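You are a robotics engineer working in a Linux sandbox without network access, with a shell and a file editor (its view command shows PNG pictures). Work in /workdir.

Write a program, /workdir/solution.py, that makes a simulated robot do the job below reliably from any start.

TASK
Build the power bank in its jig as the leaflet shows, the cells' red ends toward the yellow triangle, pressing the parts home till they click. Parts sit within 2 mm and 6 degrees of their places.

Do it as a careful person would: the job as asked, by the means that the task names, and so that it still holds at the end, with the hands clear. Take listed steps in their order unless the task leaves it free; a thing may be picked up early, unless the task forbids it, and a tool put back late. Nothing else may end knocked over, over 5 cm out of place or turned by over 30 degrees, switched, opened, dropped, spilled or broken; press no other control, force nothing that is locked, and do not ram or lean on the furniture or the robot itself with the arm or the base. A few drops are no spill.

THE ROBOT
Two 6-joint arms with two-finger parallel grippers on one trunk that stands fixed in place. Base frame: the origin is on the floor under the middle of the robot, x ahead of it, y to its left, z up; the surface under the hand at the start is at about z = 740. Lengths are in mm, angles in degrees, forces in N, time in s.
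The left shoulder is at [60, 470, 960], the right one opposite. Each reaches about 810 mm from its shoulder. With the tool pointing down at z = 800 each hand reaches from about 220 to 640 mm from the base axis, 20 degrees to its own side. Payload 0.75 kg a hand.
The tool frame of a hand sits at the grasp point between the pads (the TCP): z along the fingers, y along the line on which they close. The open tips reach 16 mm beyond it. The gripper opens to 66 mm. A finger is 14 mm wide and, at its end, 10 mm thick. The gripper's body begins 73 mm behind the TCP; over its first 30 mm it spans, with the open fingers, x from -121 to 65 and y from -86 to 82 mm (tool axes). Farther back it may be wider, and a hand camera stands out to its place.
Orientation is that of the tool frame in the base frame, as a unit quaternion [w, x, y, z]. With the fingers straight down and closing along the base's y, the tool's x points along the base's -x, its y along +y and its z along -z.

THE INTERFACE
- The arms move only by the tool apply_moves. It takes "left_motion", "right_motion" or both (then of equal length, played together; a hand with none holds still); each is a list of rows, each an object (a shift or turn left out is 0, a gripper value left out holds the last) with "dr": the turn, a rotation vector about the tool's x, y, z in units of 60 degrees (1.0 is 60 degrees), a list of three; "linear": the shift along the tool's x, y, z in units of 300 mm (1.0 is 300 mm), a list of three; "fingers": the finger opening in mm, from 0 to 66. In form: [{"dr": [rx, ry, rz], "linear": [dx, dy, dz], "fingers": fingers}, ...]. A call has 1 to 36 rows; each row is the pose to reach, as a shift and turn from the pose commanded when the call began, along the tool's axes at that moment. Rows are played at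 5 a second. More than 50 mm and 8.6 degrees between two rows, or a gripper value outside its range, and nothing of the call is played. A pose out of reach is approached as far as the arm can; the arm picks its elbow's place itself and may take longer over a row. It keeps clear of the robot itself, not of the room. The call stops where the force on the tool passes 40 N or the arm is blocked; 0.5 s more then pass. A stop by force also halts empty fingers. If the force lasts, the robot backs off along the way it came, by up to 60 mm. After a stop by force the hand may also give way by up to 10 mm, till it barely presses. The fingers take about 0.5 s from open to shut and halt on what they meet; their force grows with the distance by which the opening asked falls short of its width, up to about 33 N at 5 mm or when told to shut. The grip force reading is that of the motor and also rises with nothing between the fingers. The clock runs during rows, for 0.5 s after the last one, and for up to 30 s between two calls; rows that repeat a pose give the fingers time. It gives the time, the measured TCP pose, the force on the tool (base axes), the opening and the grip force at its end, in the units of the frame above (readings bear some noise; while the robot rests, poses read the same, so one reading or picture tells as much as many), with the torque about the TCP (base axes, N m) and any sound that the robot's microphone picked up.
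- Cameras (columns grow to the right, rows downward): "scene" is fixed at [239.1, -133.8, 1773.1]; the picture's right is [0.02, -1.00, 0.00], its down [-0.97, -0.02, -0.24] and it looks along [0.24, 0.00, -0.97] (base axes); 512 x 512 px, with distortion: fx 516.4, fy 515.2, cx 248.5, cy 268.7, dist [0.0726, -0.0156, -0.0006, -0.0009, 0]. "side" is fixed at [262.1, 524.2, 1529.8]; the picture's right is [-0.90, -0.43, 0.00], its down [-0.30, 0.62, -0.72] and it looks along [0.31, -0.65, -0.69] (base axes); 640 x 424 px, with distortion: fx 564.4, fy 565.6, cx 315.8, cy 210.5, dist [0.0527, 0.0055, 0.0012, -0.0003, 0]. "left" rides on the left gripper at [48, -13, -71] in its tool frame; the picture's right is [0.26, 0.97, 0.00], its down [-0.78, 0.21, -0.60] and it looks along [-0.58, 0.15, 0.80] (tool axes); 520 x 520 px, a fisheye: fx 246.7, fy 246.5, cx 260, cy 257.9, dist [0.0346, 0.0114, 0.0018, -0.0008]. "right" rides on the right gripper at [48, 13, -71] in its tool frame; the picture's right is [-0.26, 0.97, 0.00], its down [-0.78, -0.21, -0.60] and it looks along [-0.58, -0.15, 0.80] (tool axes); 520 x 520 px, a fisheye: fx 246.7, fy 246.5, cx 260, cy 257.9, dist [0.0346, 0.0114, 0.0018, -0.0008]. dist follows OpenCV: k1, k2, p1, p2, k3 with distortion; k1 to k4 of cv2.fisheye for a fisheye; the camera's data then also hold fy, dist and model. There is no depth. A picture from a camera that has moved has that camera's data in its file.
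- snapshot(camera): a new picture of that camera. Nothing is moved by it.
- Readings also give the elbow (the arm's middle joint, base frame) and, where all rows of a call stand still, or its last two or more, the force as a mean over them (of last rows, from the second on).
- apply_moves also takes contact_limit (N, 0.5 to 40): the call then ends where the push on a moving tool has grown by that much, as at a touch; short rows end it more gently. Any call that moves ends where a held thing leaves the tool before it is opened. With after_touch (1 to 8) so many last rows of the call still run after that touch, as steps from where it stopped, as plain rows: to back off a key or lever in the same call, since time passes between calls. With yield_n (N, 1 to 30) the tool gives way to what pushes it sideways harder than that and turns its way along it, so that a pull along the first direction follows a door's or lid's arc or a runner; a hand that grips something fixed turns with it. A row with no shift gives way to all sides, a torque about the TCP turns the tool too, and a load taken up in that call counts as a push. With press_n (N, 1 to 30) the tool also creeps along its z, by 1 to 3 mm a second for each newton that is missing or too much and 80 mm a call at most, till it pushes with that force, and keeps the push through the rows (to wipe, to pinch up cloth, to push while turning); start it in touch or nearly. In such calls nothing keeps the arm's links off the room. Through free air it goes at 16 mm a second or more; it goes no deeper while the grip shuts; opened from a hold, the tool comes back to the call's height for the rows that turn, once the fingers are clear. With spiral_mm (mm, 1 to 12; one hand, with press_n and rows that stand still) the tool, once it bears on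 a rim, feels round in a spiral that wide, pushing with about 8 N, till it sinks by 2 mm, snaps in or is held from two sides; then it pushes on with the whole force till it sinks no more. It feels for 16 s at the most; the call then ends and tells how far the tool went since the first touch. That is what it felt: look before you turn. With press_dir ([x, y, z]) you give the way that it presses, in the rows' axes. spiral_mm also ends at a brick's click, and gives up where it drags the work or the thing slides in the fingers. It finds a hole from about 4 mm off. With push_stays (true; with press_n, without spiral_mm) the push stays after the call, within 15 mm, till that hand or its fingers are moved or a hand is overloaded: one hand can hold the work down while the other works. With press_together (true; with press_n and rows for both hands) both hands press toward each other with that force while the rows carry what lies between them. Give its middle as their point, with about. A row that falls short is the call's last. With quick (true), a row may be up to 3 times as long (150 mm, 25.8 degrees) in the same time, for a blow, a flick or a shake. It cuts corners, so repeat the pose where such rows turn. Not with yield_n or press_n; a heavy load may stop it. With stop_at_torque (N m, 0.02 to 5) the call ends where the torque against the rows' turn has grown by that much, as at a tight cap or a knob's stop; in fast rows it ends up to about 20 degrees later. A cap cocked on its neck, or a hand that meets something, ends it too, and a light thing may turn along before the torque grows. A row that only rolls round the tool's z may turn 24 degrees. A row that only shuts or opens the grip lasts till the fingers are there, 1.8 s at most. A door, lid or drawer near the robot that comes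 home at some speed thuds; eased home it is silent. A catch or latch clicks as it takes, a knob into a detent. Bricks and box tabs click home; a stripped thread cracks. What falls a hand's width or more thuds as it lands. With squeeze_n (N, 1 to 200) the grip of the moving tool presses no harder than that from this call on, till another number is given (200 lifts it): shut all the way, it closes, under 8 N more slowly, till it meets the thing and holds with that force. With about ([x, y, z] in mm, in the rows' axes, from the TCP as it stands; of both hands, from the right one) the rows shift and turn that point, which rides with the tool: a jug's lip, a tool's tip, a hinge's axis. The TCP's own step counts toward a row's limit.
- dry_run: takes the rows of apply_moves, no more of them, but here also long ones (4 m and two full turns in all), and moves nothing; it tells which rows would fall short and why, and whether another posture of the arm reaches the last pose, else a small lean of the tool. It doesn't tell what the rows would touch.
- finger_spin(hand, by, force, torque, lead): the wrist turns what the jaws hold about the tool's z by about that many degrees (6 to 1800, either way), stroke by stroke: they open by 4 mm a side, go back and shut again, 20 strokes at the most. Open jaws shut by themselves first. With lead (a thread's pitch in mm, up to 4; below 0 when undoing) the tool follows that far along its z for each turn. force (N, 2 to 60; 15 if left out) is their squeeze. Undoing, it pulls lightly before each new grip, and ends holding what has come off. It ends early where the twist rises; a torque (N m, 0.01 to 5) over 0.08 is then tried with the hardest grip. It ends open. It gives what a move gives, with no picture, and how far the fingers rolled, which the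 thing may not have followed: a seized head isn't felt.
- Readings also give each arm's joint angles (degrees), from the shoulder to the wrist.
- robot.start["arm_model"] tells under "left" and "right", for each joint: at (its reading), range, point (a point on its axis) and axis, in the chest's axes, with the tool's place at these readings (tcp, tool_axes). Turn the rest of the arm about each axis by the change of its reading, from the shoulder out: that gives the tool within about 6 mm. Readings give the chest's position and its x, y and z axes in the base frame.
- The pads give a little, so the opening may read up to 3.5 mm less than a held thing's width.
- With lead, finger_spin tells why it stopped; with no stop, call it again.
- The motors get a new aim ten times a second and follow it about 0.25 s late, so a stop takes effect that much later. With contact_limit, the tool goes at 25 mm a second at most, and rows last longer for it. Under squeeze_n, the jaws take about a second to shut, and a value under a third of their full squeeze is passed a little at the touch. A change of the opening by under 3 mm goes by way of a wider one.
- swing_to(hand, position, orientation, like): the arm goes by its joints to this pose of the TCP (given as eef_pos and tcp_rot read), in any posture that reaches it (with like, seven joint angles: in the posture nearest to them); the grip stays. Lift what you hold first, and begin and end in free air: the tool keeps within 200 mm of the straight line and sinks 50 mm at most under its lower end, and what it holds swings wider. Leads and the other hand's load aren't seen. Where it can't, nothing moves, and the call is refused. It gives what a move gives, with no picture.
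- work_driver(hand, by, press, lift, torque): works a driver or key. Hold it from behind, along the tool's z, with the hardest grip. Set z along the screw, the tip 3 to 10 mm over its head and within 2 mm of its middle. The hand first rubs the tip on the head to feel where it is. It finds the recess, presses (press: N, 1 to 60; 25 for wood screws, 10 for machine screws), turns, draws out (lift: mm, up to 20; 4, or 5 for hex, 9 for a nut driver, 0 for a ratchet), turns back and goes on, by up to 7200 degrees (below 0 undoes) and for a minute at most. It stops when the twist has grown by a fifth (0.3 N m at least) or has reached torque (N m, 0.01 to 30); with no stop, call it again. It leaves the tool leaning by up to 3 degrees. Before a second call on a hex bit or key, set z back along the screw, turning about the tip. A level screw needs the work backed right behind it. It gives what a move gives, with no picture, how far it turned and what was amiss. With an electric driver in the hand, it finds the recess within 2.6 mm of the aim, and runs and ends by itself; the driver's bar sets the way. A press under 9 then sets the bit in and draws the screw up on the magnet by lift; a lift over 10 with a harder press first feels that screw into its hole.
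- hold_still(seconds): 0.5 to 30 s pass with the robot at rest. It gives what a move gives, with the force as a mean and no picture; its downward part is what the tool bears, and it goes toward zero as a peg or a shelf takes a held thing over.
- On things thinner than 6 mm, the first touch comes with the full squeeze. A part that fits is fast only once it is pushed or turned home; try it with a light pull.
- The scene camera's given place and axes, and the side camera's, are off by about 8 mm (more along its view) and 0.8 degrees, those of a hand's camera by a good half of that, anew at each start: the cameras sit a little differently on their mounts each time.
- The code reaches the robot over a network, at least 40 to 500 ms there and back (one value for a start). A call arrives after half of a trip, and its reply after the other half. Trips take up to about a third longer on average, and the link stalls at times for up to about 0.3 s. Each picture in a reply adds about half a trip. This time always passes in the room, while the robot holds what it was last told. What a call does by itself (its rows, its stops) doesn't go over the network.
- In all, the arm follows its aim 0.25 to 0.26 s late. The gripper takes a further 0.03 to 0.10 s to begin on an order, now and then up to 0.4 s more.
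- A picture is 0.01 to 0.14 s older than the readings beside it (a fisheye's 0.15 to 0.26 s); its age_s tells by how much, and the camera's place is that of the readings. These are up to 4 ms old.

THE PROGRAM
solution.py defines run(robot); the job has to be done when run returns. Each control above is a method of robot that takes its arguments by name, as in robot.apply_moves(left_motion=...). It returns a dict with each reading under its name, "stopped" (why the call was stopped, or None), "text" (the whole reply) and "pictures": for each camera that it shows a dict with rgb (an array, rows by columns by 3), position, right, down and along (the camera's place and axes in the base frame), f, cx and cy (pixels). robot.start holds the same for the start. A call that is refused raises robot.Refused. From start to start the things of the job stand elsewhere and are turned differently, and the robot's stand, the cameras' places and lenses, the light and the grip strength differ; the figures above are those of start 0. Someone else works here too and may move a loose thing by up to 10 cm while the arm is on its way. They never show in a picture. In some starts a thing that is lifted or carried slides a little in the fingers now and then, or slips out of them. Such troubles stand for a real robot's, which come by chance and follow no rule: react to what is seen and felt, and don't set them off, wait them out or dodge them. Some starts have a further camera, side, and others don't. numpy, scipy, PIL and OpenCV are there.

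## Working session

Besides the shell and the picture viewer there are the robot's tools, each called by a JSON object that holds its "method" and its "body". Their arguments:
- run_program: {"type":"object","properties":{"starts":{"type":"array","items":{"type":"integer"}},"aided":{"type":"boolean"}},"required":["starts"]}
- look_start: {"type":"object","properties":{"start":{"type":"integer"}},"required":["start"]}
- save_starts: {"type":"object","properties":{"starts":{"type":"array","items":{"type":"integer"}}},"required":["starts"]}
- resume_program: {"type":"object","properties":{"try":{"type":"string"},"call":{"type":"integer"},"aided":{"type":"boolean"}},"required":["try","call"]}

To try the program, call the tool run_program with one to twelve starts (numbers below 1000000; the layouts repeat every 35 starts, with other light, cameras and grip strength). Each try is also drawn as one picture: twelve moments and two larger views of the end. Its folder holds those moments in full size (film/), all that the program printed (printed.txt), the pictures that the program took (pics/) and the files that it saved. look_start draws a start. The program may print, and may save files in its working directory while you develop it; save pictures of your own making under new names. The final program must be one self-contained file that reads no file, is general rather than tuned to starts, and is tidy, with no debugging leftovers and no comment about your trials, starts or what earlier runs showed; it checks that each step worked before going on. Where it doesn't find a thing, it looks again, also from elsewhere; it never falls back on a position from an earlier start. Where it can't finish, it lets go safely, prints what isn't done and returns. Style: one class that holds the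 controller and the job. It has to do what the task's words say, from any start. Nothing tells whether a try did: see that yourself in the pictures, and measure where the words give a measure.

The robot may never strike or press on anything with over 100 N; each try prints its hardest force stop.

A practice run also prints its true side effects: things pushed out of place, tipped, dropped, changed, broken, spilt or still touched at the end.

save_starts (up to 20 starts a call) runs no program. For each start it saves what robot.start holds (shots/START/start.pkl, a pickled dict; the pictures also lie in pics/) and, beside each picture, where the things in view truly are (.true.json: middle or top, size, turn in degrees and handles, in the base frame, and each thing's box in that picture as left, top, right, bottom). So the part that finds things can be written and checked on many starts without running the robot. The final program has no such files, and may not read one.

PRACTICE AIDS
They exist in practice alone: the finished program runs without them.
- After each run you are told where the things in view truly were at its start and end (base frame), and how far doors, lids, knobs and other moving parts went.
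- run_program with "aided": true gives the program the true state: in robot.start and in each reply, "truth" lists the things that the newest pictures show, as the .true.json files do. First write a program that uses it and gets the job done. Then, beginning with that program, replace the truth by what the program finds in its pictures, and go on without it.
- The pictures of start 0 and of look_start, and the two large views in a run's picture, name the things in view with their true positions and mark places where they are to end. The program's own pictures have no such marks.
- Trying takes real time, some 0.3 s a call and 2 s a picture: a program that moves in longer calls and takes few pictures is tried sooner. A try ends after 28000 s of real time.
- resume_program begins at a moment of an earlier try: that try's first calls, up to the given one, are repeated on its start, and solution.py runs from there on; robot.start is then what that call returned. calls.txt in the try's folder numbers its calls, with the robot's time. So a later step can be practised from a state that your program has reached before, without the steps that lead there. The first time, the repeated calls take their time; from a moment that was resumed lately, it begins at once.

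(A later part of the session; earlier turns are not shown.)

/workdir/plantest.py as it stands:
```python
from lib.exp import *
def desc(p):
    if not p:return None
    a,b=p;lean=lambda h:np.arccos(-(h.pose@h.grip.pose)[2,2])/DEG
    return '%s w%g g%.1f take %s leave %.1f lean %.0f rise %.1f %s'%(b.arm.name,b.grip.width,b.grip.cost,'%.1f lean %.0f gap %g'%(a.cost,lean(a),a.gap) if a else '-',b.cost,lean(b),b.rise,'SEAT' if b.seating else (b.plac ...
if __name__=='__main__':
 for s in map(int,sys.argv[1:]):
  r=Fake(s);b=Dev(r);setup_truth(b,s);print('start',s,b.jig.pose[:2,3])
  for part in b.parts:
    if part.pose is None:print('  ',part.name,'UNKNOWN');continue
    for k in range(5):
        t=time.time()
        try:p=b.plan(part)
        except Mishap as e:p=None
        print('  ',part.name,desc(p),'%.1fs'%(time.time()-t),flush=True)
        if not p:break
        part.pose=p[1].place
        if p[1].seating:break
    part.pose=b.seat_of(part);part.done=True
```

{"method": "run_program", "body": {"starts": [0,1,3,6,7,8,9,10,12,31], "aided": true}}

```text
start 0: the program ran to its end; ended at 2101 s after 770 calls; force stops 0; side effects: pb top is still touched; picture: runs/027_start0/film.png
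truly, at the start (base frame, mm): lower shell middle [378.0, -57.0, 760.0], turned -90.0 degrees; upper shell middle [378.0, -137.0, 759.0], turned -90.0 degrees; lithium cell middle [308.0, -341.0, 749.0], turned 39.0 degrees; lithium cell middle [622.0, -338.0, 749.0], turned 160.0 degrees; lithium cell middle [438.0, -325.0, 749.0], turned -89.0 degrees; lithium cell middle [367.0, -254.0, 754.0], turned 131.0 degrees; charge board middle [530.0, -57.0, 755.0], turned -90.0 degrees; charge indicator middle [530.0, -115.0, 758.0], turned -90.0 degrees; power button middle [608.0, -111.0, 747.0], turned -110.0 degrees; indicator window middle [530.0, -205.0, 755.0], turned -90.0 degrees; port panel middle [526.0, -345.0, 749.0], turned -34.0 degrees; torch panel middle [571.0, -211.0, 754.0], turned -177.0 degrees; replacement screen middle [355.0, -433.0, 754.0], turned -90.0 degrees; pressure plate middle [515.0, -433.0, 757.0], turned -90.0 degrees; power bank parts board middle [430.0, -165.0, 751.0], turned -90.0 degrees; purple phone middle [355.0, -525.0, 757.0], turned -90.0 degrees
truly, at the end (base frame, mm): lower shell middle [415.0, 50.0, 767.0], turned -90.0 degrees; upper shell middle [416.0, 51.0, 790.0], turned -90.0 degrees; lithium cell middle [280.0, -353.0, 749.0], turned -14.0 degrees; lithium cell middle [622.0, -338.0, 749.0], turned 160.0 degrees; lithium cell middle [438.0, -325.0, 749.0], turned -89.0 degrees; lithium cell middle [367.0, -254.0, 754.0], turned 131.0 degrees; charge board middle [530.0, -57.0, 755.0], turned -90.0 degrees; charge indicator middle [530.0, -115.0, 758.0], turned -90.0 degrees; power button middle [608.0, -111.0, 747.0], turned -110.0 degrees; indicator window middle [530.0, -205.0, 755.0], turned -90.0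 degrees; port panel middle [330.0, 50.0, 771.0], turned -90.0 degrees; torch panel middle [500.0, 50.0, 771.0], turned -90.0 degrees; power bank jig middle [415.0, 50.0, 753.0], turned -90.0 degrees; folded blue t-shirt middle [455.0, 646.0, 769.0], turned -89.0 degrees; folded blue t-shirt middle [461.0, 638.0, 749.0], turned -91.0 degrees; power bank parts board middle [430.0, -165.0, 751.0], turned -90.0 degrees
CRASH ^^^^^^^^^^^^^^^
  File "/workdir/v/built.py", line 1039, in play
    reply = self.note(self.robot.apply_moves(**{arm.name + "_motion": rows}, **options))
                      ~~~~~~~~~~~~~~~~~~~~~~^^^^^^^^^^^^^^^^^^^^^^^^^^^^^^^^^^^^^^^^^^^
  File "/workdir/lib/trace.py", line 15, in g
    if s.clock>s.cap:raise TimeoutError('cap')
                     ^^^^^^^^^^^^^^^^^^^^^^^^^
TimeoutError: cap

start 1: the program ran to its end; ended at 1350 s after 455 calls; force stops 0; side effects: none; picture: runs/027_start1/film.png
truly, at the start (base frame, mm): lower shell middle [372.0, -59.0, 760.0], turned -90.0 degrees; upper shell middle [372.0, -139.0, 759.0], turned -90.0 degrees; lithium cell middle [379.0, -214.0, 754.0], turned 33.0 degrees; lithium cell middle [341.0, -350.0, 749.0], turned 77.0 degrees; lithium cell middle [626.0, -343.0, 749.0], turned -126.0 degrees; lithium cell middle [628.0, -85.0, 749.0], turned -52.0 degrees; charge board middle [524.0, -60.0, 755.0], turned -90.0 degrees; charge indicator middle [524.0, -118.0, 758.0], turned -90.0 degrees; power button middle [561.0, -13.0, 747.0], turned 172.0 degrees; indicator window middle [523.0, -208.0, 755.0], turned -90.0 degrees; port panel middle [441.0, -358.0, 749.0], turned -92.0 degrees; torch panel middle [569.0, -293.0, 754.0], turned 7.0 degrees; power bank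 jig middle [415.0, 50.0, 753.0], turned -90.0 degrees; replacement screen middle [355.0, -433.0, 754.0], turned -90.0 degrees; pressure plate middle [515.0, -433.0, 757.0], turned -90.0 degrees; purple phone middle [355.0, -525.0, 757.0], turned -90.0 degrees
truly, at the end (base frame, mm): lower shell middle [415.0, 50.0, 767.0], turned -90.0 degrees; upper shell middle [372.0, -139.0, 759.0], turned -90.0 degrees; lithium cell middle [379.0, -214.0, 754.0], turned 33.0 degrees; lithium cell middle [341.0, -350.0, 749.0], turned 77.0 degrees; lithium cell middle [626.0, -343.0, 749.0], turned -126.0 degrees; lithium cell middle [628.0, -85.0, 749.0], turned -52.0 degrees; charge board middle [524.0, -60.0, 755.0], turned -90.0 degrees; charge indicator middle [524.0, -118.0, 758.0], turned -90.0 degrees; power button middle [561.0, -13.0, 747.0], turned 172.0 degrees; indicator window middle [523.0, -208.0, 755.0], turned -90.0 degrees; port panel middle [441.0, -358.0, 749.0], turned -92.0 degrees; torch panel middle [347.0, -10.0, 743.0], turned 0.0 degrees; bed pad middle [355.0, -617.0, 755.0], turned -90.0 degrees; purple phone middle [355.0, -525.0, 757.0], turned -90.0 degrees; folded blue t-shirt middle [455.0, 646.0, 769.0], turned -89.0 degrees; folded blue t-shirt middle [461.0, 638.0, 749.0], turned -91.0 degrees

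start 3: the program ran to its end; ended at 1687 s after 639 calls; force stops 0; side effects: none; picture: runs/027_start3/film.png
truly, at the start (base frame, mm): lower shell middle [328.0, -7.0, 760.0], turned -90.0 degrees; upper shell middle [328.0, -87.0, 759.0], turned -90.0 degrees; lithium cell middle [427.0, -185.0, 754.0], turned 159.0 degrees; lithium cell middle [323.0, -169.0, 754.0], turned -67.0 degrees; lithium cell middle [417.0, -311.0, 749.0], turned 38.0 degrees; lithium cell middle [556.0, -3.0, 752.0], turned -60.0 degrees; charge board middle [480.0, -7.0, 755.0], turned -90.0 degrees; charge indicator middle [480.0, -65.0, 758.0], turned -90.0 degrees; power button middle [366.0, -297.0, 747.0], turned -50.0 degrees; indicator window middle [480.0, -155.0, 755.0], turned -90.0 degrees; port panel middle [621.0, -206.0, 749.0], turned 65.0 degrees; torch panel middle [612.0, -315.0, 749.0], turned -172.0 degrees; power bank jig middle [365.0, 100.0, 753.0], turned -90.0 degrees; pressure plate middle [465.0, -383.0, 757.0], turned -90.0 degrees; power bank parts board middle [380.0, -115.0, 751.0], turned -90.0 degrees; replacement screen middle [305.0, -383.0, 754.0], turned -90.0 degrees
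truly, at the end (base frame, mm): lower shell middle [365.0, 100.0, 767.0], turned -90.0 degrees; upper shell middle [328.0, -87.0, 759.0], turned -90.0 degrees; lithium cell middle [427.0, -185.0, 754.0], turned 159.0 degrees; lithium cell middle [323.0, -169.0, 754.0], turned -67.0 degrees; lithium cell middle [417.0, -311.0, 749.0], turned 38.0 degrees; lithium cell middle [556.0, -3.0, 752.0], turned -60.0 degrees; charge board middle [480.0, -7.0, 755.0], turned -91.0 degrees; charge indicator middle [480.0, -65.0, 758.0], turned -90.0 degrees; power button middle [366.0, -297.0, 747.0], turned -50.0 degrees; indicator window middle [480.0, -155.0, 755.0], turned -90.0 degrees; port panel middle [621.0, -206.0, 749.0], turned 65.0 degrees; torch panel middle [441.0, 98.0, 775.0], turned 85.0 degrees; bed pad middle [305.0, -567.0, 755.0], turned -90.0 degrees; purple phone middle [305.0, -475.0, 757.0], turned -90.0 degrees; end stop middle [430.0, -569.0, 760.0], turned -90.0 degrees; folded blue t-shirt middle [411.0, 688.0, 749.0], turned -91.0 degrees

start 6: the program ran to its end; ended at 1495 s after 561 calls; force stops 0; side effects: none; picture: runs/027_start6/film.png
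truly, at the start (base frame, mm): lower shell middle [328.0, 93.0, 760.0], turned -90.0 degrees; upper shell middle [328.0, 13.0, 759.0], turned -90.0 degrees; lithium cell middle [303.0, -107.0, 754.0], turned 50.0 degrees; lithium cell middle [325.0, -170.0, 752.0], turned -136.0 degrees; lithium cell middle [474.0, -200.0, 749.0], turned 121.0 degrees; lithium cell middle [629.0, -112.0, 749.0], turned -103.0 degrees; charge board middle [480.0, 93.0, 755.0], turned -90.0 degrees; charge indicator middle [480.0, 35.0, 758.0], turned -90.0 degrees; power button middle [441.0, -78.0, 752.0], turned 34.0 degrees; indicator window middle [480.0, -55.0, 755.0], turned -90.0 degrees; port panel middle [572.0, -38.0, 749.0], turned -38.0 degrees; torch panel middle [546.0, -205.0, 749.0], turned 15.0 degrees; power bank jig middle [365.0, 200.0, 753.0], turned -90.0 degrees; power bank parts board middle [380.0, -15.0, 751.0], turned -90.0 degrees; replacement screen middle [305.0, -283.0, 754.0], turned -90.0 degrees; pressure plate middle [465.0, -283.0, 757.0], turned -90.0 degrees
truly, at the end (base frame, mm): lower shell middle [365.0, 200.0, 767.0], turned -90.0 degrees; upper shell middle [328.0, 13.0, 759.0], turned -90.0 degrees; lithium cell middle [303.0, -107.0, 754.0], turned 50.0 degrees; lithium cell middle [325.0, -170.0, 752.0], turned -136.0 degrees; lithium cell middle [474.0, -200.0, 749.0], turned 121.0 degrees; lithium cell middle [629.0, -112.0, 749.0], turned -103.0 degrees; charge board middle [480.0, 93.0, 755.0], turned -90.0 degrees; charge indicator middle [480.0, 35.0, 758.0], turned -90.0 degrees; power button middle [441.0, -78.0, 752.0], turned 34.0 degrees; indicator window middle [480.0, -55.0, 755.0], turned -90.0 degrees; port panel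 middle [572.0, -38.0, 749.0], turned -38.0 degrees; torch panel middle [449.0, 201.0, 771.0], turned 90.0 degrees; clamp bar middle [301.0, -692.0, 758.0], turned -90.0 degrees; bed pad middle [305.0, -467.0, 755.0], turned -90.0 degrees; clamp bar middle [301.0, -748.0, 758.0], turned -90.0 degrees; thumb nut middle [419.0, -692.0, 752.0], turned -90.0 degrees

start 7: the program ran to its end; ended at 1539 s after 641 calls; force stops 0; side effects: none; picture: runs/027_start7/film.png
truly, at the start (base frame, mm): lower shell middle [328.0, -7.0, 760.0], turned -90.0 degrees; upper shell middle [328.0, -87.0, 759.0], turned -90.0 degrees; lithium cell middle [267.0, -294.0, 749.0], turned -55.0 degrees; lithium cell middle [610.0, -208.0, 749.0], turned -74.0 degrees; lithium cell middle [409.0, -289.0, 749.0], turned -168.0 degrees; lithium cell middle [523.0, -35.0, 754.0], turned 3.0 degrees; charge board middle [480.0, -7.0, 755.0], turned -90.0 degrees; charge indicator middle [480.0, -65.0, 758.0], turned -90.0 degrees; power button middle [369.0, -303.0, 747.0], turned 116.0 degrees; indicator window middle [480.0, -155.0, 755.0], turned -90.0 degrees; port panel middle [317.0, -171.0, 754.0], turned 163.0 degrees; torch panel middle [571.0, 13.0, 749.0], turned 153.0 degrees; power bank jig middle [365.0, 100.0, 753.0], turned -90.0 degrees; replacement screen middle [305.0, -383.0, 754.0], turned -90.0 degrees; power bank parts board middle [380.0, -115.0, 751.0], turned -90.0 degrees; pressure plate middle [465.0, -383.0, 757.0], turned -90.0 degrees
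truly, at the end (base frame, mm): lower shell middle [365.0, 100.0, 767.0], turned -90.0 degrees; upper shell middle [365.0, 100.0, 777.0], turned -90.0 degrees; lithium cell middle [267.0, -294.0, 749.0], turned -55.0 degrees; lithium cell middle [610.0, -208.0, 749.0], turned -74.0 degrees; lithium cell middle [409.0, -289.0, 749.0], turned -168.0 degrees; lithium cell middle [523.0, -35.0, 754.0], turned 3.0 degrees; charge board middle [480.0, -7.0, 755.0], turned -90.0 degrees; charge indicator middle [480.0, -65.0, 758.0], turned -90.0 degrees; power button middle [369.0, -303.0, 747.0], turned 116.0 degrees; indicator window middle [480.0, -155.0, 755.0], turned -90.0 degrees; port panel middle [280.0, 100.0, 771.0], turned -90.0 degrees; torch panel middle [450.0, 100.0, 771.0], turned -90.0 degrees; bed pad middle [305.0, -567.0, 755.0], turned -90.0 degrees; end stop middle [430.0, -569.0, 760.0], turned -90.0 degrees; purple phone middle [305.0, -475.0, 757.0], turned -90.0 degrees; phone board middle [385.0, -475.0, 746.0], turned -90.0 degrees

start 8: the program ran to its end; ended at 1515 s after 564 calls; force stops 0; side effects: none; picture: runs/027_start8/film.png
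truly, at the start (base frame, mm): lower shell middle [328.0, 93.0, 760.0], turned -90.0 degrees; upper shell middle [328.0, 13.0, 759.0], turned -90.0 degrees; lithium cell middle [602.0, -175.0, 749.0], turned -15.0 degrees; lithium cell middle [412.0, -220.0, 749.0], turned 116.0 degrees; lithium cell middle [307.0, -152.0, 754.0], turned -83.0 degrees; lithium cell middle [479.0, -179.0, 752.0], turned -23.0 degrees; charge board middle [480.0, 93.0, 755.0], turned -90.0 degrees; charge indicator middle [480.0, 35.0, 758.0], turned -90.0 degrees; power button middle [518.0, 51.0, 752.0], turned -104.0 degrees; indicator window middle [480.0, -55.0, 755.0], turned -90.0 degrees; port panel middle [560.0, -187.0, 749.0], turned 110.0 degrees; torch panel middle [251.0, -47.0, 754.0], turned 24.0 degrees; power bank jig middle [365.0, 200.0, 753.0], turned -90.0 degrees; power bank parts board middle [380.0, -15.0, 751.0], turned -90.0 degrees; replacement screen middle [305.0, -283.0, 754.0], turned -90.0 degrees; pressure plate middle [465.0, -283.0, 757.0], turned -90.0 degrees
truly, at the end (base frame, mm): lower shell middle [365.0, 200.0, 767.0], turned -90.0 degrees; upper shell middle [346.0, 95.0, 755.0], turned -91.0 degrees; lithium cell middle [602.0, -175.0, 749.0], turned -15.0 degrees; lithium cell middle [412.0, -220.0, 749.0], turned 116.0 degrees; lithium cell middle [307.0, -152.0, 754.0], turned -84.0 degrees; lithium cell middle [479.0, -179.0, 752.0], turned -24.0 degrees; charge board middle [480.0, 93.0, 755.0], turned -90.0 degrees; charge indicator middle [480.0, 35.0, 758.0], turned -90.0 degrees; power button middle [518.0, 51.0, 752.0], turned -105.0 degrees; indicator window middle [480.0, -55.0, 755.0], turned -90.0 degrees; port panel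 middle [280.0, 200.0, 771.0], turned -90.0 degrees; torch panel middle [450.0, 200.0, 771.0], turned -90.0 degrees; clamp bar middle [301.0, -692.0, 758.0], turned -90.0 degrees; bed pad middle [305.0, -467.0, 755.0], turned -90.0 degrees; clamp bar middle [301.0, -748.0, 758.0], turned -90.0 degrees; thumb nut middle [419.0, -692.0, 752.0], turned -90.0 degrees

start 9: the program ran to its end; ended at 1728 s after 627 calls; force stops 0; side effects: none; picture: runs/027_start9/film.png
truly, at the start (base frame, mm): lower shell middle [328.0, 93.0, 760.0], turned -90.0 degrees; upper shell middle [328.0, 13.0, 759.0], turned -90.0 degrees; lithium cell middle [297.0, -234.0, 749.0], turned -90.0 degrees; lithium cell middle [439.0, -186.0, 749.0], turned -96.0 degrees; lithium cell middle [602.0, 28.0, 749.0], turned -129.0 degrees; lithium cell middle [653.0, -119.0, 749.0], turned -47.0 degrees; charge board middle [480.0, 93.0, 755.0], turned -90.0 degrees; charge indicator middle [480.0, 35.0, 758.0], turned -90.0 degrees; power button middle [541.0, -74.0, 747.0], turned 60.0 degrees; indicator window middle [480.0, -55.0, 755.0], turned -90.0 degrees; port panel middle [597.0, -106.0, 749.0], turned 70.0 degrees; torch panel middle [624.0, -231.0, 749.0], turned -175.0 degrees; power bank jig middle [365.0, 200.0, 753.0], turned -90.0 degrees; power bank parts board middle [380.0, -15.0, 751.0], turned -90.0 degrees; replacement screen middle [305.0, -283.0, 754.0], turned -90.0 degrees; pressure plate middle [465.0, -283.0, 757.0], turned -90.0 degrees
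truly, at the end (base frame, mm): lower shell middle [365.0, 200.0, 767.0], turned -90.0 degrees; upper shell middle [365.0, 200.0, 778.0], turned -90.0 degrees; lithium cell middle [297.0, -234.0, 749.0], turned -90.0 degrees; lithium cell middle [439.0, -186.0, 749.0], turned -96.0 degrees; lithium cell middle [602.0, 28.0, 749.0], turned -129.0 degrees; lithium cell middle [653.0, -119.0, 749.0], turned -47.0 degrees; charge board middle [480.0, 93.0, 755.0], turned -90.0 degrees; charge indicator middle [480.0, 35.0, 758.0], turned -90.0 degrees; power button middle [541.0, -74.0, 747.0], turned 60.0 degrees; indicator window middle [480.0, -55.0, 755.0], turned -90.0 degrees; port panel middle [280.0, 200.0, 771.0], turned -90.0 degrees; torch panel middle [450.0, 200.0, 771.0], turned -89.0 degrees; clamp bar middle [301.0, -692.0, 758.0], turned -90.0 degrees; bed pad middle [305.0, -467.0, 755.0], turned -90.0 degrees; clamp bar middle [301.0, -748.0, 758.0], turned -90.0 degrees; thumb nut middle [419.0, -692.0, 752.0], turned -90.0 degrees

start 10: the program ran to its end; ended at 1769 s after 636 calls; force stops 0; side effects: none; picture: runs/027_start10/film.png
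truly, at the start (base frame, mm): lower shell middle [328.0, -7.0, 760.0], turned -90.0 degrees; upper shell middle [328.0, -87.0, 759.0], turned -90.0 degrees; lithium cell middle [560.0, -104.0, 752.0], turned -86.0 degrees; lithium cell middle [274.0, -221.0, 754.0], turned -90.0 degrees; lithium cell middle [538.0, -159.0, 753.0], turned 123.0 degrees; lithium cell middle [578.0, 52.0, 749.0], turned -127.0 degrees; charge board middle [480.0, -7.0, 755.0], turned -90.0 degrees; charge indicator middle [480.0, -65.0, 758.0], turned -90.0 degrees; power button middle [233.0, -147.0, 752.0], turned -15.0 degrees; indicator window middle [480.0, -155.0, 755.0], turned -90.0 degrees; port panel middle [552.0, -267.0, 749.0], turned 92.0 degrees; torch panel middle [441.0, -285.0, 749.0], turned -150.0 degrees; power bank jig middle [365.0, 100.0, 753.0], turned -90.0 degrees; replacement screen middle [305.0, -383.0, 754.0], turned -90.0 degrees; power bank parts board middle [380.0, -115.0, 751.0], turned -90.0 degrees; pressure plate middle [465.0, -383.0, 757.0], turned -90.0 degrees
truly, at the end (base frame, mm): lower shell middle [365.0, 100.0, 767.0], turned -90.0 degrees; upper shell middle [328.0, -87.0, 759.0], turned -90.0 degrees; lithium cell middle [560.0, -104.0, 752.0], turned -86.0 degrees; lithium cell middle [274.0, -221.0, 754.0], turned -90.0 degrees; lithium cell middle [538.0, -159.0, 753.0], turned 123.0 degrees; lithium cell middle [578.0, 52.0, 749.0], turned -127.0 degrees; charge board middle [480.0, -7.0, 755.0], turned -90.0 degrees; charge indicator middle [480.0, -65.0, 758.0], turned -90.0 degrees; power button middle [233.0, -147.0, 752.0], turned -15.0 degrees; indicator window middle [480.0, -155.0, 755.0], turned -90.0 degrees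; port panel middle [552.0, -267.0, 749.0], turned 92.0 degrees; torch panel middle [345.0, -40.0, 748.0], turned 180.0 degrees; bed pad middle [305.0, -567.0, 755.0], turned -90.0 degrees; folded blue t-shirt middle [405.0, 696.0, 769.0], turned -89.0 degrees; end stop middle [430.0, -569.0, 760.0], turned -90.0 degrees; purple phone middle [305.0, -475.0, 757.0], turned -90.0 degrees
/workdir/plantest.py:4: RuntimeWarning: invalid value encountered in arccos
  a,b=p;lean=lambda h:np.arccos(-(h.pose@h.grip.pose)[2,2])/DEG

start 12: the program ran to its end; ended at 1457 s after 492 calls; force stops 0; side effects: none; picture: runs/027_start12/film.png
truly, at the start (base frame, mm): lower shell middle [328.0, 93.0, 760.0], turned -90.0 degrees; upper shell middle [328.0, 13.0, 759.0], turned -90.0 degrees; lithium cell middle [274.0, -61.0, 754.0], turned -90.0 degrees; lithium cell middle [263.0, -164.0, 753.0], turned 135.0 degrees; lithium cell middle [598.0, -56.0, 749.0], turned 150.0 degrees; lithium cell middle [600.0, -178.0, 749.0], turned 63.0 degrees; charge board middle [480.0, 93.0, 755.0], turned -90.0 degrees; charge indicator middle [480.0, 35.0, 758.0], turned -90.0 degrees; power button middle [427.0, -215.0, 747.0], turned 104.0 degrees; indicator window middle [480.0, -55.0, 755.0], turned -90.0 degrees; port panel middle [474.0, -161.0, 753.0], turned -101.0 degrees; torch panel middle [295.0, -100.0, 754.0], turned -34.0 degrees; power bank jig middle [365.0, 200.0, 753.0], turned -90.0 degrees; power bank parts board middle [380.0, -15.0, 751.0], turned -90.0 degrees; replacement screen middle [305.0, -283.0, 754.0], turned -90.0 degrees; pressure plate middle [465.0, -283.0, 757.0], turned -90.0 degrees
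truly, at the end (base frame, mm): lower shell middle [360.0, 203.0, 771.0], turned -92.0 degrees; upper shell middle [328.0, 13.0, 759.0], turned -90.0 degrees; lithium cell middle [274.0, -61.0, 754.0], turned -90.0 degrees; lithium cell middle [263.0, -164.0, 753.0], turned 135.0 degrees; lithium cell middle [598.0, -56.0, 749.0], turned 150.0 degrees; lithium cell middle [600.0, -178.0, 749.0], turned 63.0 degrees; charge board middle [480.0, 93.0, 755.0], turned -90.0 degrees; charge indicator middle [480.0, 35.0, 758.0], turned -90.0 degrees; power button middle [427.0, -215.0, 747.0], turned 104.0 degrees; indicator window middle [480.0, -55.0, 755.0], turned -90.0 degrees; port panel middle [474.0, -161.0, 753.0], turned -101.0 degrees; torch panel middle [446.0, 200.0, 772.0], turned -85.0 degrees; clamp bar middle [301.0, -692.0, 758.0], turned -90.0 degrees; bed pad middle [305.0, -467.0, 755.0], turned -90.0 degrees; clamp bar middle [301.0, -748.0, 758.0], turned -90.0 degrees; thumb nut middle [419.0, -692.0, 752.0], turned -90.0 degrees

start 31: the program ran to its end; ended at 1305 s after 525 calls; force stops 0; side effects: none; picture: runs/027_start31/film.png
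truly, at the start (base frame, mm): lower shell middle [328.0, -7.0, 760.0], turned -90.0 degrees; upper shell middle [328.0, -87.0, 759.0], turned -90.0 degrees; lithium cell middle [491.0, -296.0, 749.0], turned 23.0 degrees; lithium cell middle [274.0, -221.0, 754.0], turned -90.0 degrees; lithium cell middle [318.0, -302.0, 749.0], turned 85.0 degrees; lithium cell middle [337.0, -279.0, 749.0], turned -92.0 degrees; charge board middle [480.0, -7.0, 755.0], turned -90.0 degrees; charge indicator middle [480.0, -65.0, 758.0], turned -90.0 degrees; power button middle [635.0, -261.0, 747.0], turned -1.0 degrees; indicator window middle [480.0, -155.0, 755.0], turned -90.0 degrees; port panel middle [568.0, -157.0, 749.0], turned 47.0 degrees; torch panel middle [415.0, -284.0, 749.0], turned -16.0 degrees; power bank parts board middle [380.0, -115.0, 751.0], turned -90.0 degrees; replacement screen middle [305.0, -383.0, 754.0], turned -90.0 degrees; pressure plate middle [465.0, -383.0, 757.0], turned -90.0 degrees; power bank jig middle [365.0, 100.0, 753.0], turned -90.0 degrees
truly, at the end (base frame, mm): lower shell middle [365.0, 101.0, 767.0], turned -90.0 degrees; upper shell middle [365.0, 101.0, 777.0], turned -90.0 degrees; lithium cell middle [491.0, -296.0, 749.0], turned 23.0 degrees; lithium cell middle [274.0, -221.0, 754.0], turned -90.0 degrees; lithium cell middle [318.0, -302.0, 749.0], turned 85.0 degrees; lithium cell middle [337.0, -279.0, 749.0], turned -92.0 degrees; charge board middle [480.0, -7.0, 755.0], turned -90.0 degrees; charge indicator middle [480.0, -65.0, 758.0], turned -90.0 degrees; power button middle [635.0, -261.0, 747.0], turned -1.0 degrees; indicator window middle [480.0, -155.0, 755.0], turned -90.0 degrees; port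 panel middle [280.0, 101.0, 771.0], turned -91.0 degrees; torch panel middle [450.0, 100.0, 771.0], turned -90.0 degrees; bed pad middle [305.0, -567.0, 755.0], turned -90.0 degrees; folded blue t-shirt middle [405.0, 696.0, 769.0], turned -89.0 degrees; purple phone middle [305.0, -475.0, 757.0], turned -90.0 degrees; end stop middle [430.0, -569.0, 760.0], turned -90.0 degrees
```

```bash
cd /workdir; ls; wc -l src/*
```

```text
__pycache__
an1.py
an2.py
an3.py
an4.py
ed.py
ev1.py
ev2.py
ev3.py
ev4.py
fm.py
fv.py
lg
lib
meas.pkl
meas.py
mk1.py
pics
plantest.py
py
runs
scratch
sfm.py
shots
sol_trace.py
solution.py
src
src_old1
src_old2
start0
t1.py
t2.py
t3.py
t4.py
t5.py
t6.py
t7.py
tab.py
tab2.py
tools_montage.py
v
    85 src/a_head.py
    58 src/b_solids.py
    85 src/c_models.py
   246 src/d_vision.py
    75 src/e_arms.py
   172 src/f_grips.py
   198 src/g_search.py
   229 src/h_control.py
   319 src/i_sight.py
   154 src/j_plan.py
   229 src/k_job.py
    78 src/l_run.py
  1928 total
```

```bash
cd /workdir; cat solution.py; cat lib/trace.py
```

```text
import sys; sys.path.insert(0,'/workdir')
from lib.xp import *
import json
START=int(os.getcwd().split('start')[1]);rng=np.random.default_rng(START)
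OUT=open('pecks.jsonl','w',buffering=1)
class X(Traced):
    keep=False
    def build_in(s,part):
        if part.name in('lower shell','torch panel','port panel','upper shell'):super().build_in(part)
        else:part.skip=True
    def run(s):
        s.prepare();s.take_stock()
        for part in s.parts:
            if part.name in('lower shell','torch panel','port panel','upper shell'):
                try:s.build_in(part);part.done=True
                except Mishap as e:s.log('FAIL',e);break
        s.finish()
    def set_gap(s,arm,gap,**o):
        if o and START%2:o=dict(squeeze_n=30)
        super().set_gap(arm,gap,**o)
    def insert(s,part,hold):
        arm,touch=hold.arm,hold.grip.touch
        twin=inverse(s.seat_of(part))@hold.pose
        foot=apply(s.seat_of(part),skin(part.model.corners,2))
        rim={'lower shell':7.1,'upper shell':9.4}.get(part.name,9.7);low=max(hold.rise,part.kind.rest)
        goal=lambda h,o=(0,0):shift(z=h)@s.seat_of(part)@shift(*o)@twin@inverse(part.in_hand)
        err=lambda h:six(inverse(shift(z=h)@s.seat_of(part))@s.hand(arm)@part.in_hand@inverse(twin)).round(2).tolist()
        def relook():
            a=part.in_hand;v=s.look(arm);r=s.refit_held(arm,v);s.refit_assembly(v,s.seat_of(part)[:3,3]);return r,six(inverse(a)@part.in_hand).round(2).tolist()
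        for h in(rim+15,rim+6):
            s.travel(arm,goal(h))
            if relook()[0]:return
        n=0 if getattr(part,'tested',0) else 16;part.tested=1
        for k in range(n+8):
            o=rng.uniform(-1.1,1.1,2)*(k<n and k%2);variant=k//2%2 if k<n else 0;h=max(rim-5,low-1)
            bottom=apply(part.in_hand@inverse(twin),(0,0,part.model.low[2]));t=s.robot.n;heard=[]
            if variant==0:s.swing_in(arm,goal(h,o),bottom,rise=rim+6-h,free=False)
            else:
                path=s.line(arm,arm.joints,s.solve(arm,goal(rim+7,o)),3);path+=s.line(arm,path[-1],s.solve(arm,goal(h,o)),.8);s.glide(arm,path,free=False,holds=2)
            e=err(h);f=arm.force.round(1).tolist();heard.append(s.robot.last.get('heard'))
            if k>=n and e[2]<2.5:break
            s.move(arm,goal(rim+5),stride=1.5);heard.append(s.robot.last.get('heard'));up=err(rim+5)
            slid,d=relook()
            print(json.dumps(dict(part=part.name,start=START,arm=arm.name,w=hold.grip.width,lean=round(float(np.arccos(-goal(0)[2,2].clip(-1,1))/DEG)),k=k,v=variant,o=o.round(2).tolist(),h=h,e=e,f=f,heard=heard,up=up,d=d,slid=bool(slid),n=t)),file=OUT)
            if slid:return
        if not s.clicked:s.move(arm,goal(low-.8),stride=.8,free=False)
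        s.release(arm,hold.gap)
        if not s.clicked:
            view=s.look(arm);s.refit_assembly(view,s.seat_of(part)[:3,3]);part.pose=shift(z=part.kind.rest)@s.seat_of(part);s.track(part,[view],spread(1,1,1.5,1,1,2))
def run(robot):
    Quiet.cap=2100;go(robot,X)
# traced builder for development runs: everything goes to log.txt
from lib.dev import *
import lib.dev as D, traceback, resource
from plantest import desc
LOG=open('log.txt','w',buffering=1)
_fit=D.fit
def spy_fit(views,group,others,handle,sigma,*a,**k):
    f=_fit(views,group,others,handle,sigma,*a,**k);f.views,f.group,f.others=views,group,others;D.LAST=f;return f
D.fit=spy_fit
class Quiet(Spy):
    clock=0;cap=2900
    def __getattr__(s,k):
        f=getattr(s.r,k)
        def g(**kw):
            if s.clock>s.cap:raise TimeoutError('cap')
            r=f(**kw);s.n+=1;s.last=r;s.clock=r.get('clock',s.clock)
            if r.get('truth') is not None:s.truth=r['truth']
            if r.get('stopped') or r.get('heard'):print('      [%d] %s %s'%(s.n,r.get('stopped') or '',r.get('heard') or ''),file=LOG)
            return r
        return g
def pose_txt(p):return 'None' if p is None else '(%.1f %.1f %.1f h%.1f up%.2f)'%(*p[:3,3],heading(p),p[2,2])
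class Traced(PowerBankBuilder):
    shots=0;keep=True
    def log(s,*a):print('%4d %5.0f'%(s.robot.n,s.robot.clock),*a,file=LOG)
    def picture(s,views,part,pose,tag):
        Traced.shots+=1
        try:
            ims=[draw(v,[body(part.model,pose)],s.scenery(part),n=300) for v in views[-2:]]
            cv2.imwrite('f%03d_%s.jpg'%(Traced.shots,tag),np.hstack(ims))
        except Exception as e:s.log('draw',e)
        return '#%d'%Traced.shots
    def true(s,part):
        T=[t for t in (true_things(s.robot) or []) if t['name']==TRUE_NAME.get(part.name,part.name)] if s.robot.truth else []
        p=part.pose if part.pose is not None else part.last_seen
        if not T:return ''
        t=min(T,key=lambda t:np.linalg.norm(t['centre']-p[:3,3])) if p is not None else T[0]
        return 'TRUE(%g %g %g h%g t%g)'%(*t['centre'],(t['yaw']+270)%360-180,t['tilt'])
    def snapshot(s,arm):
        v=super().snapshot(arm)
        if s.keep:p=s.robot.last['pictures'][arm.name];s.save('snap%04d'%s.robot.n,dict(arm=arm.name,pic=dict(p,rgb=cv2.imencode('.png',p['rgb'])[1])))
        return v
    def save(s,tag,extra=None):
        ix=lambda p:None if p is None else [i for i,q in enumerate(s.parts) if q is p][0]
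        pickle.dump(dict(extra=extra,n=s.robot.n,shots=Traced.shots,state=s.state,cov=s.covariance,jig=s.jig.pose,tray=s.tray.pose,obstacles=s.obstacles,first=s.first_tones if tag.startswith("step") else {},tried=[(a.name,p) for a,p in s.tried],clicked=s.clicked,
          arms=[dict(vars(a),held=ix(a.held)) for a in s.arms],parts=[{k:v for k,v in vars(p).items() if k not in('kind','model')} for p in s.parts]),open('ck_%s.pkl'%tag,'wb'))
    def load(s,path):
        d=pickle.load(open(path,'rb'));s.robot.n=d['n'];Traced.shots=d['shots'];s.state,s.covariance=d['state'],d['cov'];s.jig.pose,s.tray.pose=d['jig'],d['tray']
        s.obstacles,s.calibrated,s.clicked,s.first_tones=d['obstacles'],True,d.get('clicked',False),d.get('first',{});s.tried=[(getattr(s,a),p) for a,p in d.get('tried',[])]
        s.parts=[Record(**p,kind=KINDS[p['name']],model=KINDS[p['name']].model) for p in d['parts']]
        for a,v in zip(s.arms,d['arms']):vars(a).update(v);a.held=None if v['held'] is None else s.parts[v['held']]
        return d['extra']
    def overview(s,camera='scene'):
        v=super().overview(camera);s.log('overview',camera)
        if s.keep:s.save('over%04d'%s.robot.n,s.robot.last['pictures'][camera])
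        return v
    def calibrate(s,arm,*a):r=super().calibrate(arm,*a);s.log('calibrate',arm.name,r,s.state[arm.slots]);return r
    def map_obstacles(s,v):super().map_obstacles(v);s.log('obstacles',pose_txt(s.jig.pose),pose_txt(s.tray.pose),*['%s-%s'%(o.model.low[:2].round(),o.model.high[:2].round()) for o in s.obstacles])
    def locate(s,part,views,place):
        t=time.process_time();r=super().locate(part,views,place);keep=part.pose;part.pose=r.pose
        s.log('  locate',part.name,'at',place[:2,3].round(),'%.2f m%.0f'%(r.score,r.merit),pose_txt(r.pose),s.true(part),s.picture(views,part,r.pose,'loc') if r.pose is not None else '','%.1fs'%(time.process_time()-t));part.pose=keep;return r
    def refit(s,part,views,*a,**k):
        r=super().refit(part,views,*a,**k);f=D.LAST
        s.log('  refit',part.name,'%.2f %d'%(r,f.count),six(twist(f.step)),pose_txt(part.pose),s.true(part),s.picture(views,part,f.motion@f.group[0].pose,'fit'));return r
    def refit_held(s,arm,view):
        part=arm.held;before=part.in_hand;r=super().refit_held(arm,view);f=D.LAST;c=shift(*part.grip.touch)
        s.log('  held','%.2f %d'%(f.score,f.count),'gap %.1f'%arm.gap,six(inverse(c)@part.in_hand@inverse(before)@c),'SLID'*int(r),pose_txt(part.pose),s.true(part),s.picture([view],part,part.pose,'held'));return r
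    def refit_assembly(s,view,point):
        a=s.seat_of(s.parts[0]),s.parts[0].pose;super().refit_assembly(view,point);f=D.LAST
        s.log('  asm','%.2f %d'%(f.score,f.count),'jig',six(inverse(a[0])@s.seat_of(s.parts[0])),'shell in jig',six(inverse(s.seat_of(s.parts[0]))@s.parts[0].pose)[[0,1,5]] if s.parts[0].done else '')
    def settle(s,arm,pose,point,*a,**k):
        n=s.robot.n;r=super().settle(arm,pose,point,*a,**k);s.log('  settle',s.robot.n-n,s.miss(arm,pose,point));return r
    def plan(s,part):
        t=time.process_time();r=super().plan(part);s.log(' plan',part.name,desc(r),'%.1fs'%(time.process_time()-t));return r
    def push(s,arm,pose,point,force):super().push(arm,pose,point,force);s.log('  push',arm.name,force,s.miss(arm,pose,point),arm.force)
    def release(s,arm,gap):
        if arm.held:s.log('  release',pose_txt(s.hand(arm)@arm.held.in_hand),'seat',pose_txt(s.seat_of(arm.held)),'gap %.1f'%arm.gap,arm.force)
        super().release(arm,gap)
    def roll_free(s,part):r=super().roll_free(part);s.log(' roll_free',r);return r
    def turning_hold(s,part):r=super().turning_hold(part);s.log(' turning',r.cost,r.grip.width);return r
    def put_aside(s,arm):s.log(' put_aside');super().put_aside(arm)
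    def recover(s):
        e=sys.exc_info()[1];s.log('RECOVER',e);super().recover()
    def build_in(s,part):
        if part.done:return
        i=[q is part for q in s.parts].index(True);s.save('step%02d'%i);s.log('STEP',i,part.name,'cpu %.0f mem %d'%(time.process_time(),resource.getrusage(0).ru_maxrss/1024))
        super().build_in(part);s.log('DONE',part.name,s.true(part))
def go(robot,cls=Traced,resume=None):
    robot=Quiet(robot);b=cls(robot)
    if resume:
        b.load(resume);b.note(robot.start)
        b.prepare=lambda:[b.synchronise(a) for a in b.arms]
        if 'step' in resume:
            ts=b.take_stock
            def once():b.take_stock=ts
            b.take_stock=once
    try:b.run()
    except Exception:traceback.print_exc(file=LOG);print('CRASH',traceback.format_exc()[-400:])
    b.log('END cpu %.0f'%time.process_time())
```

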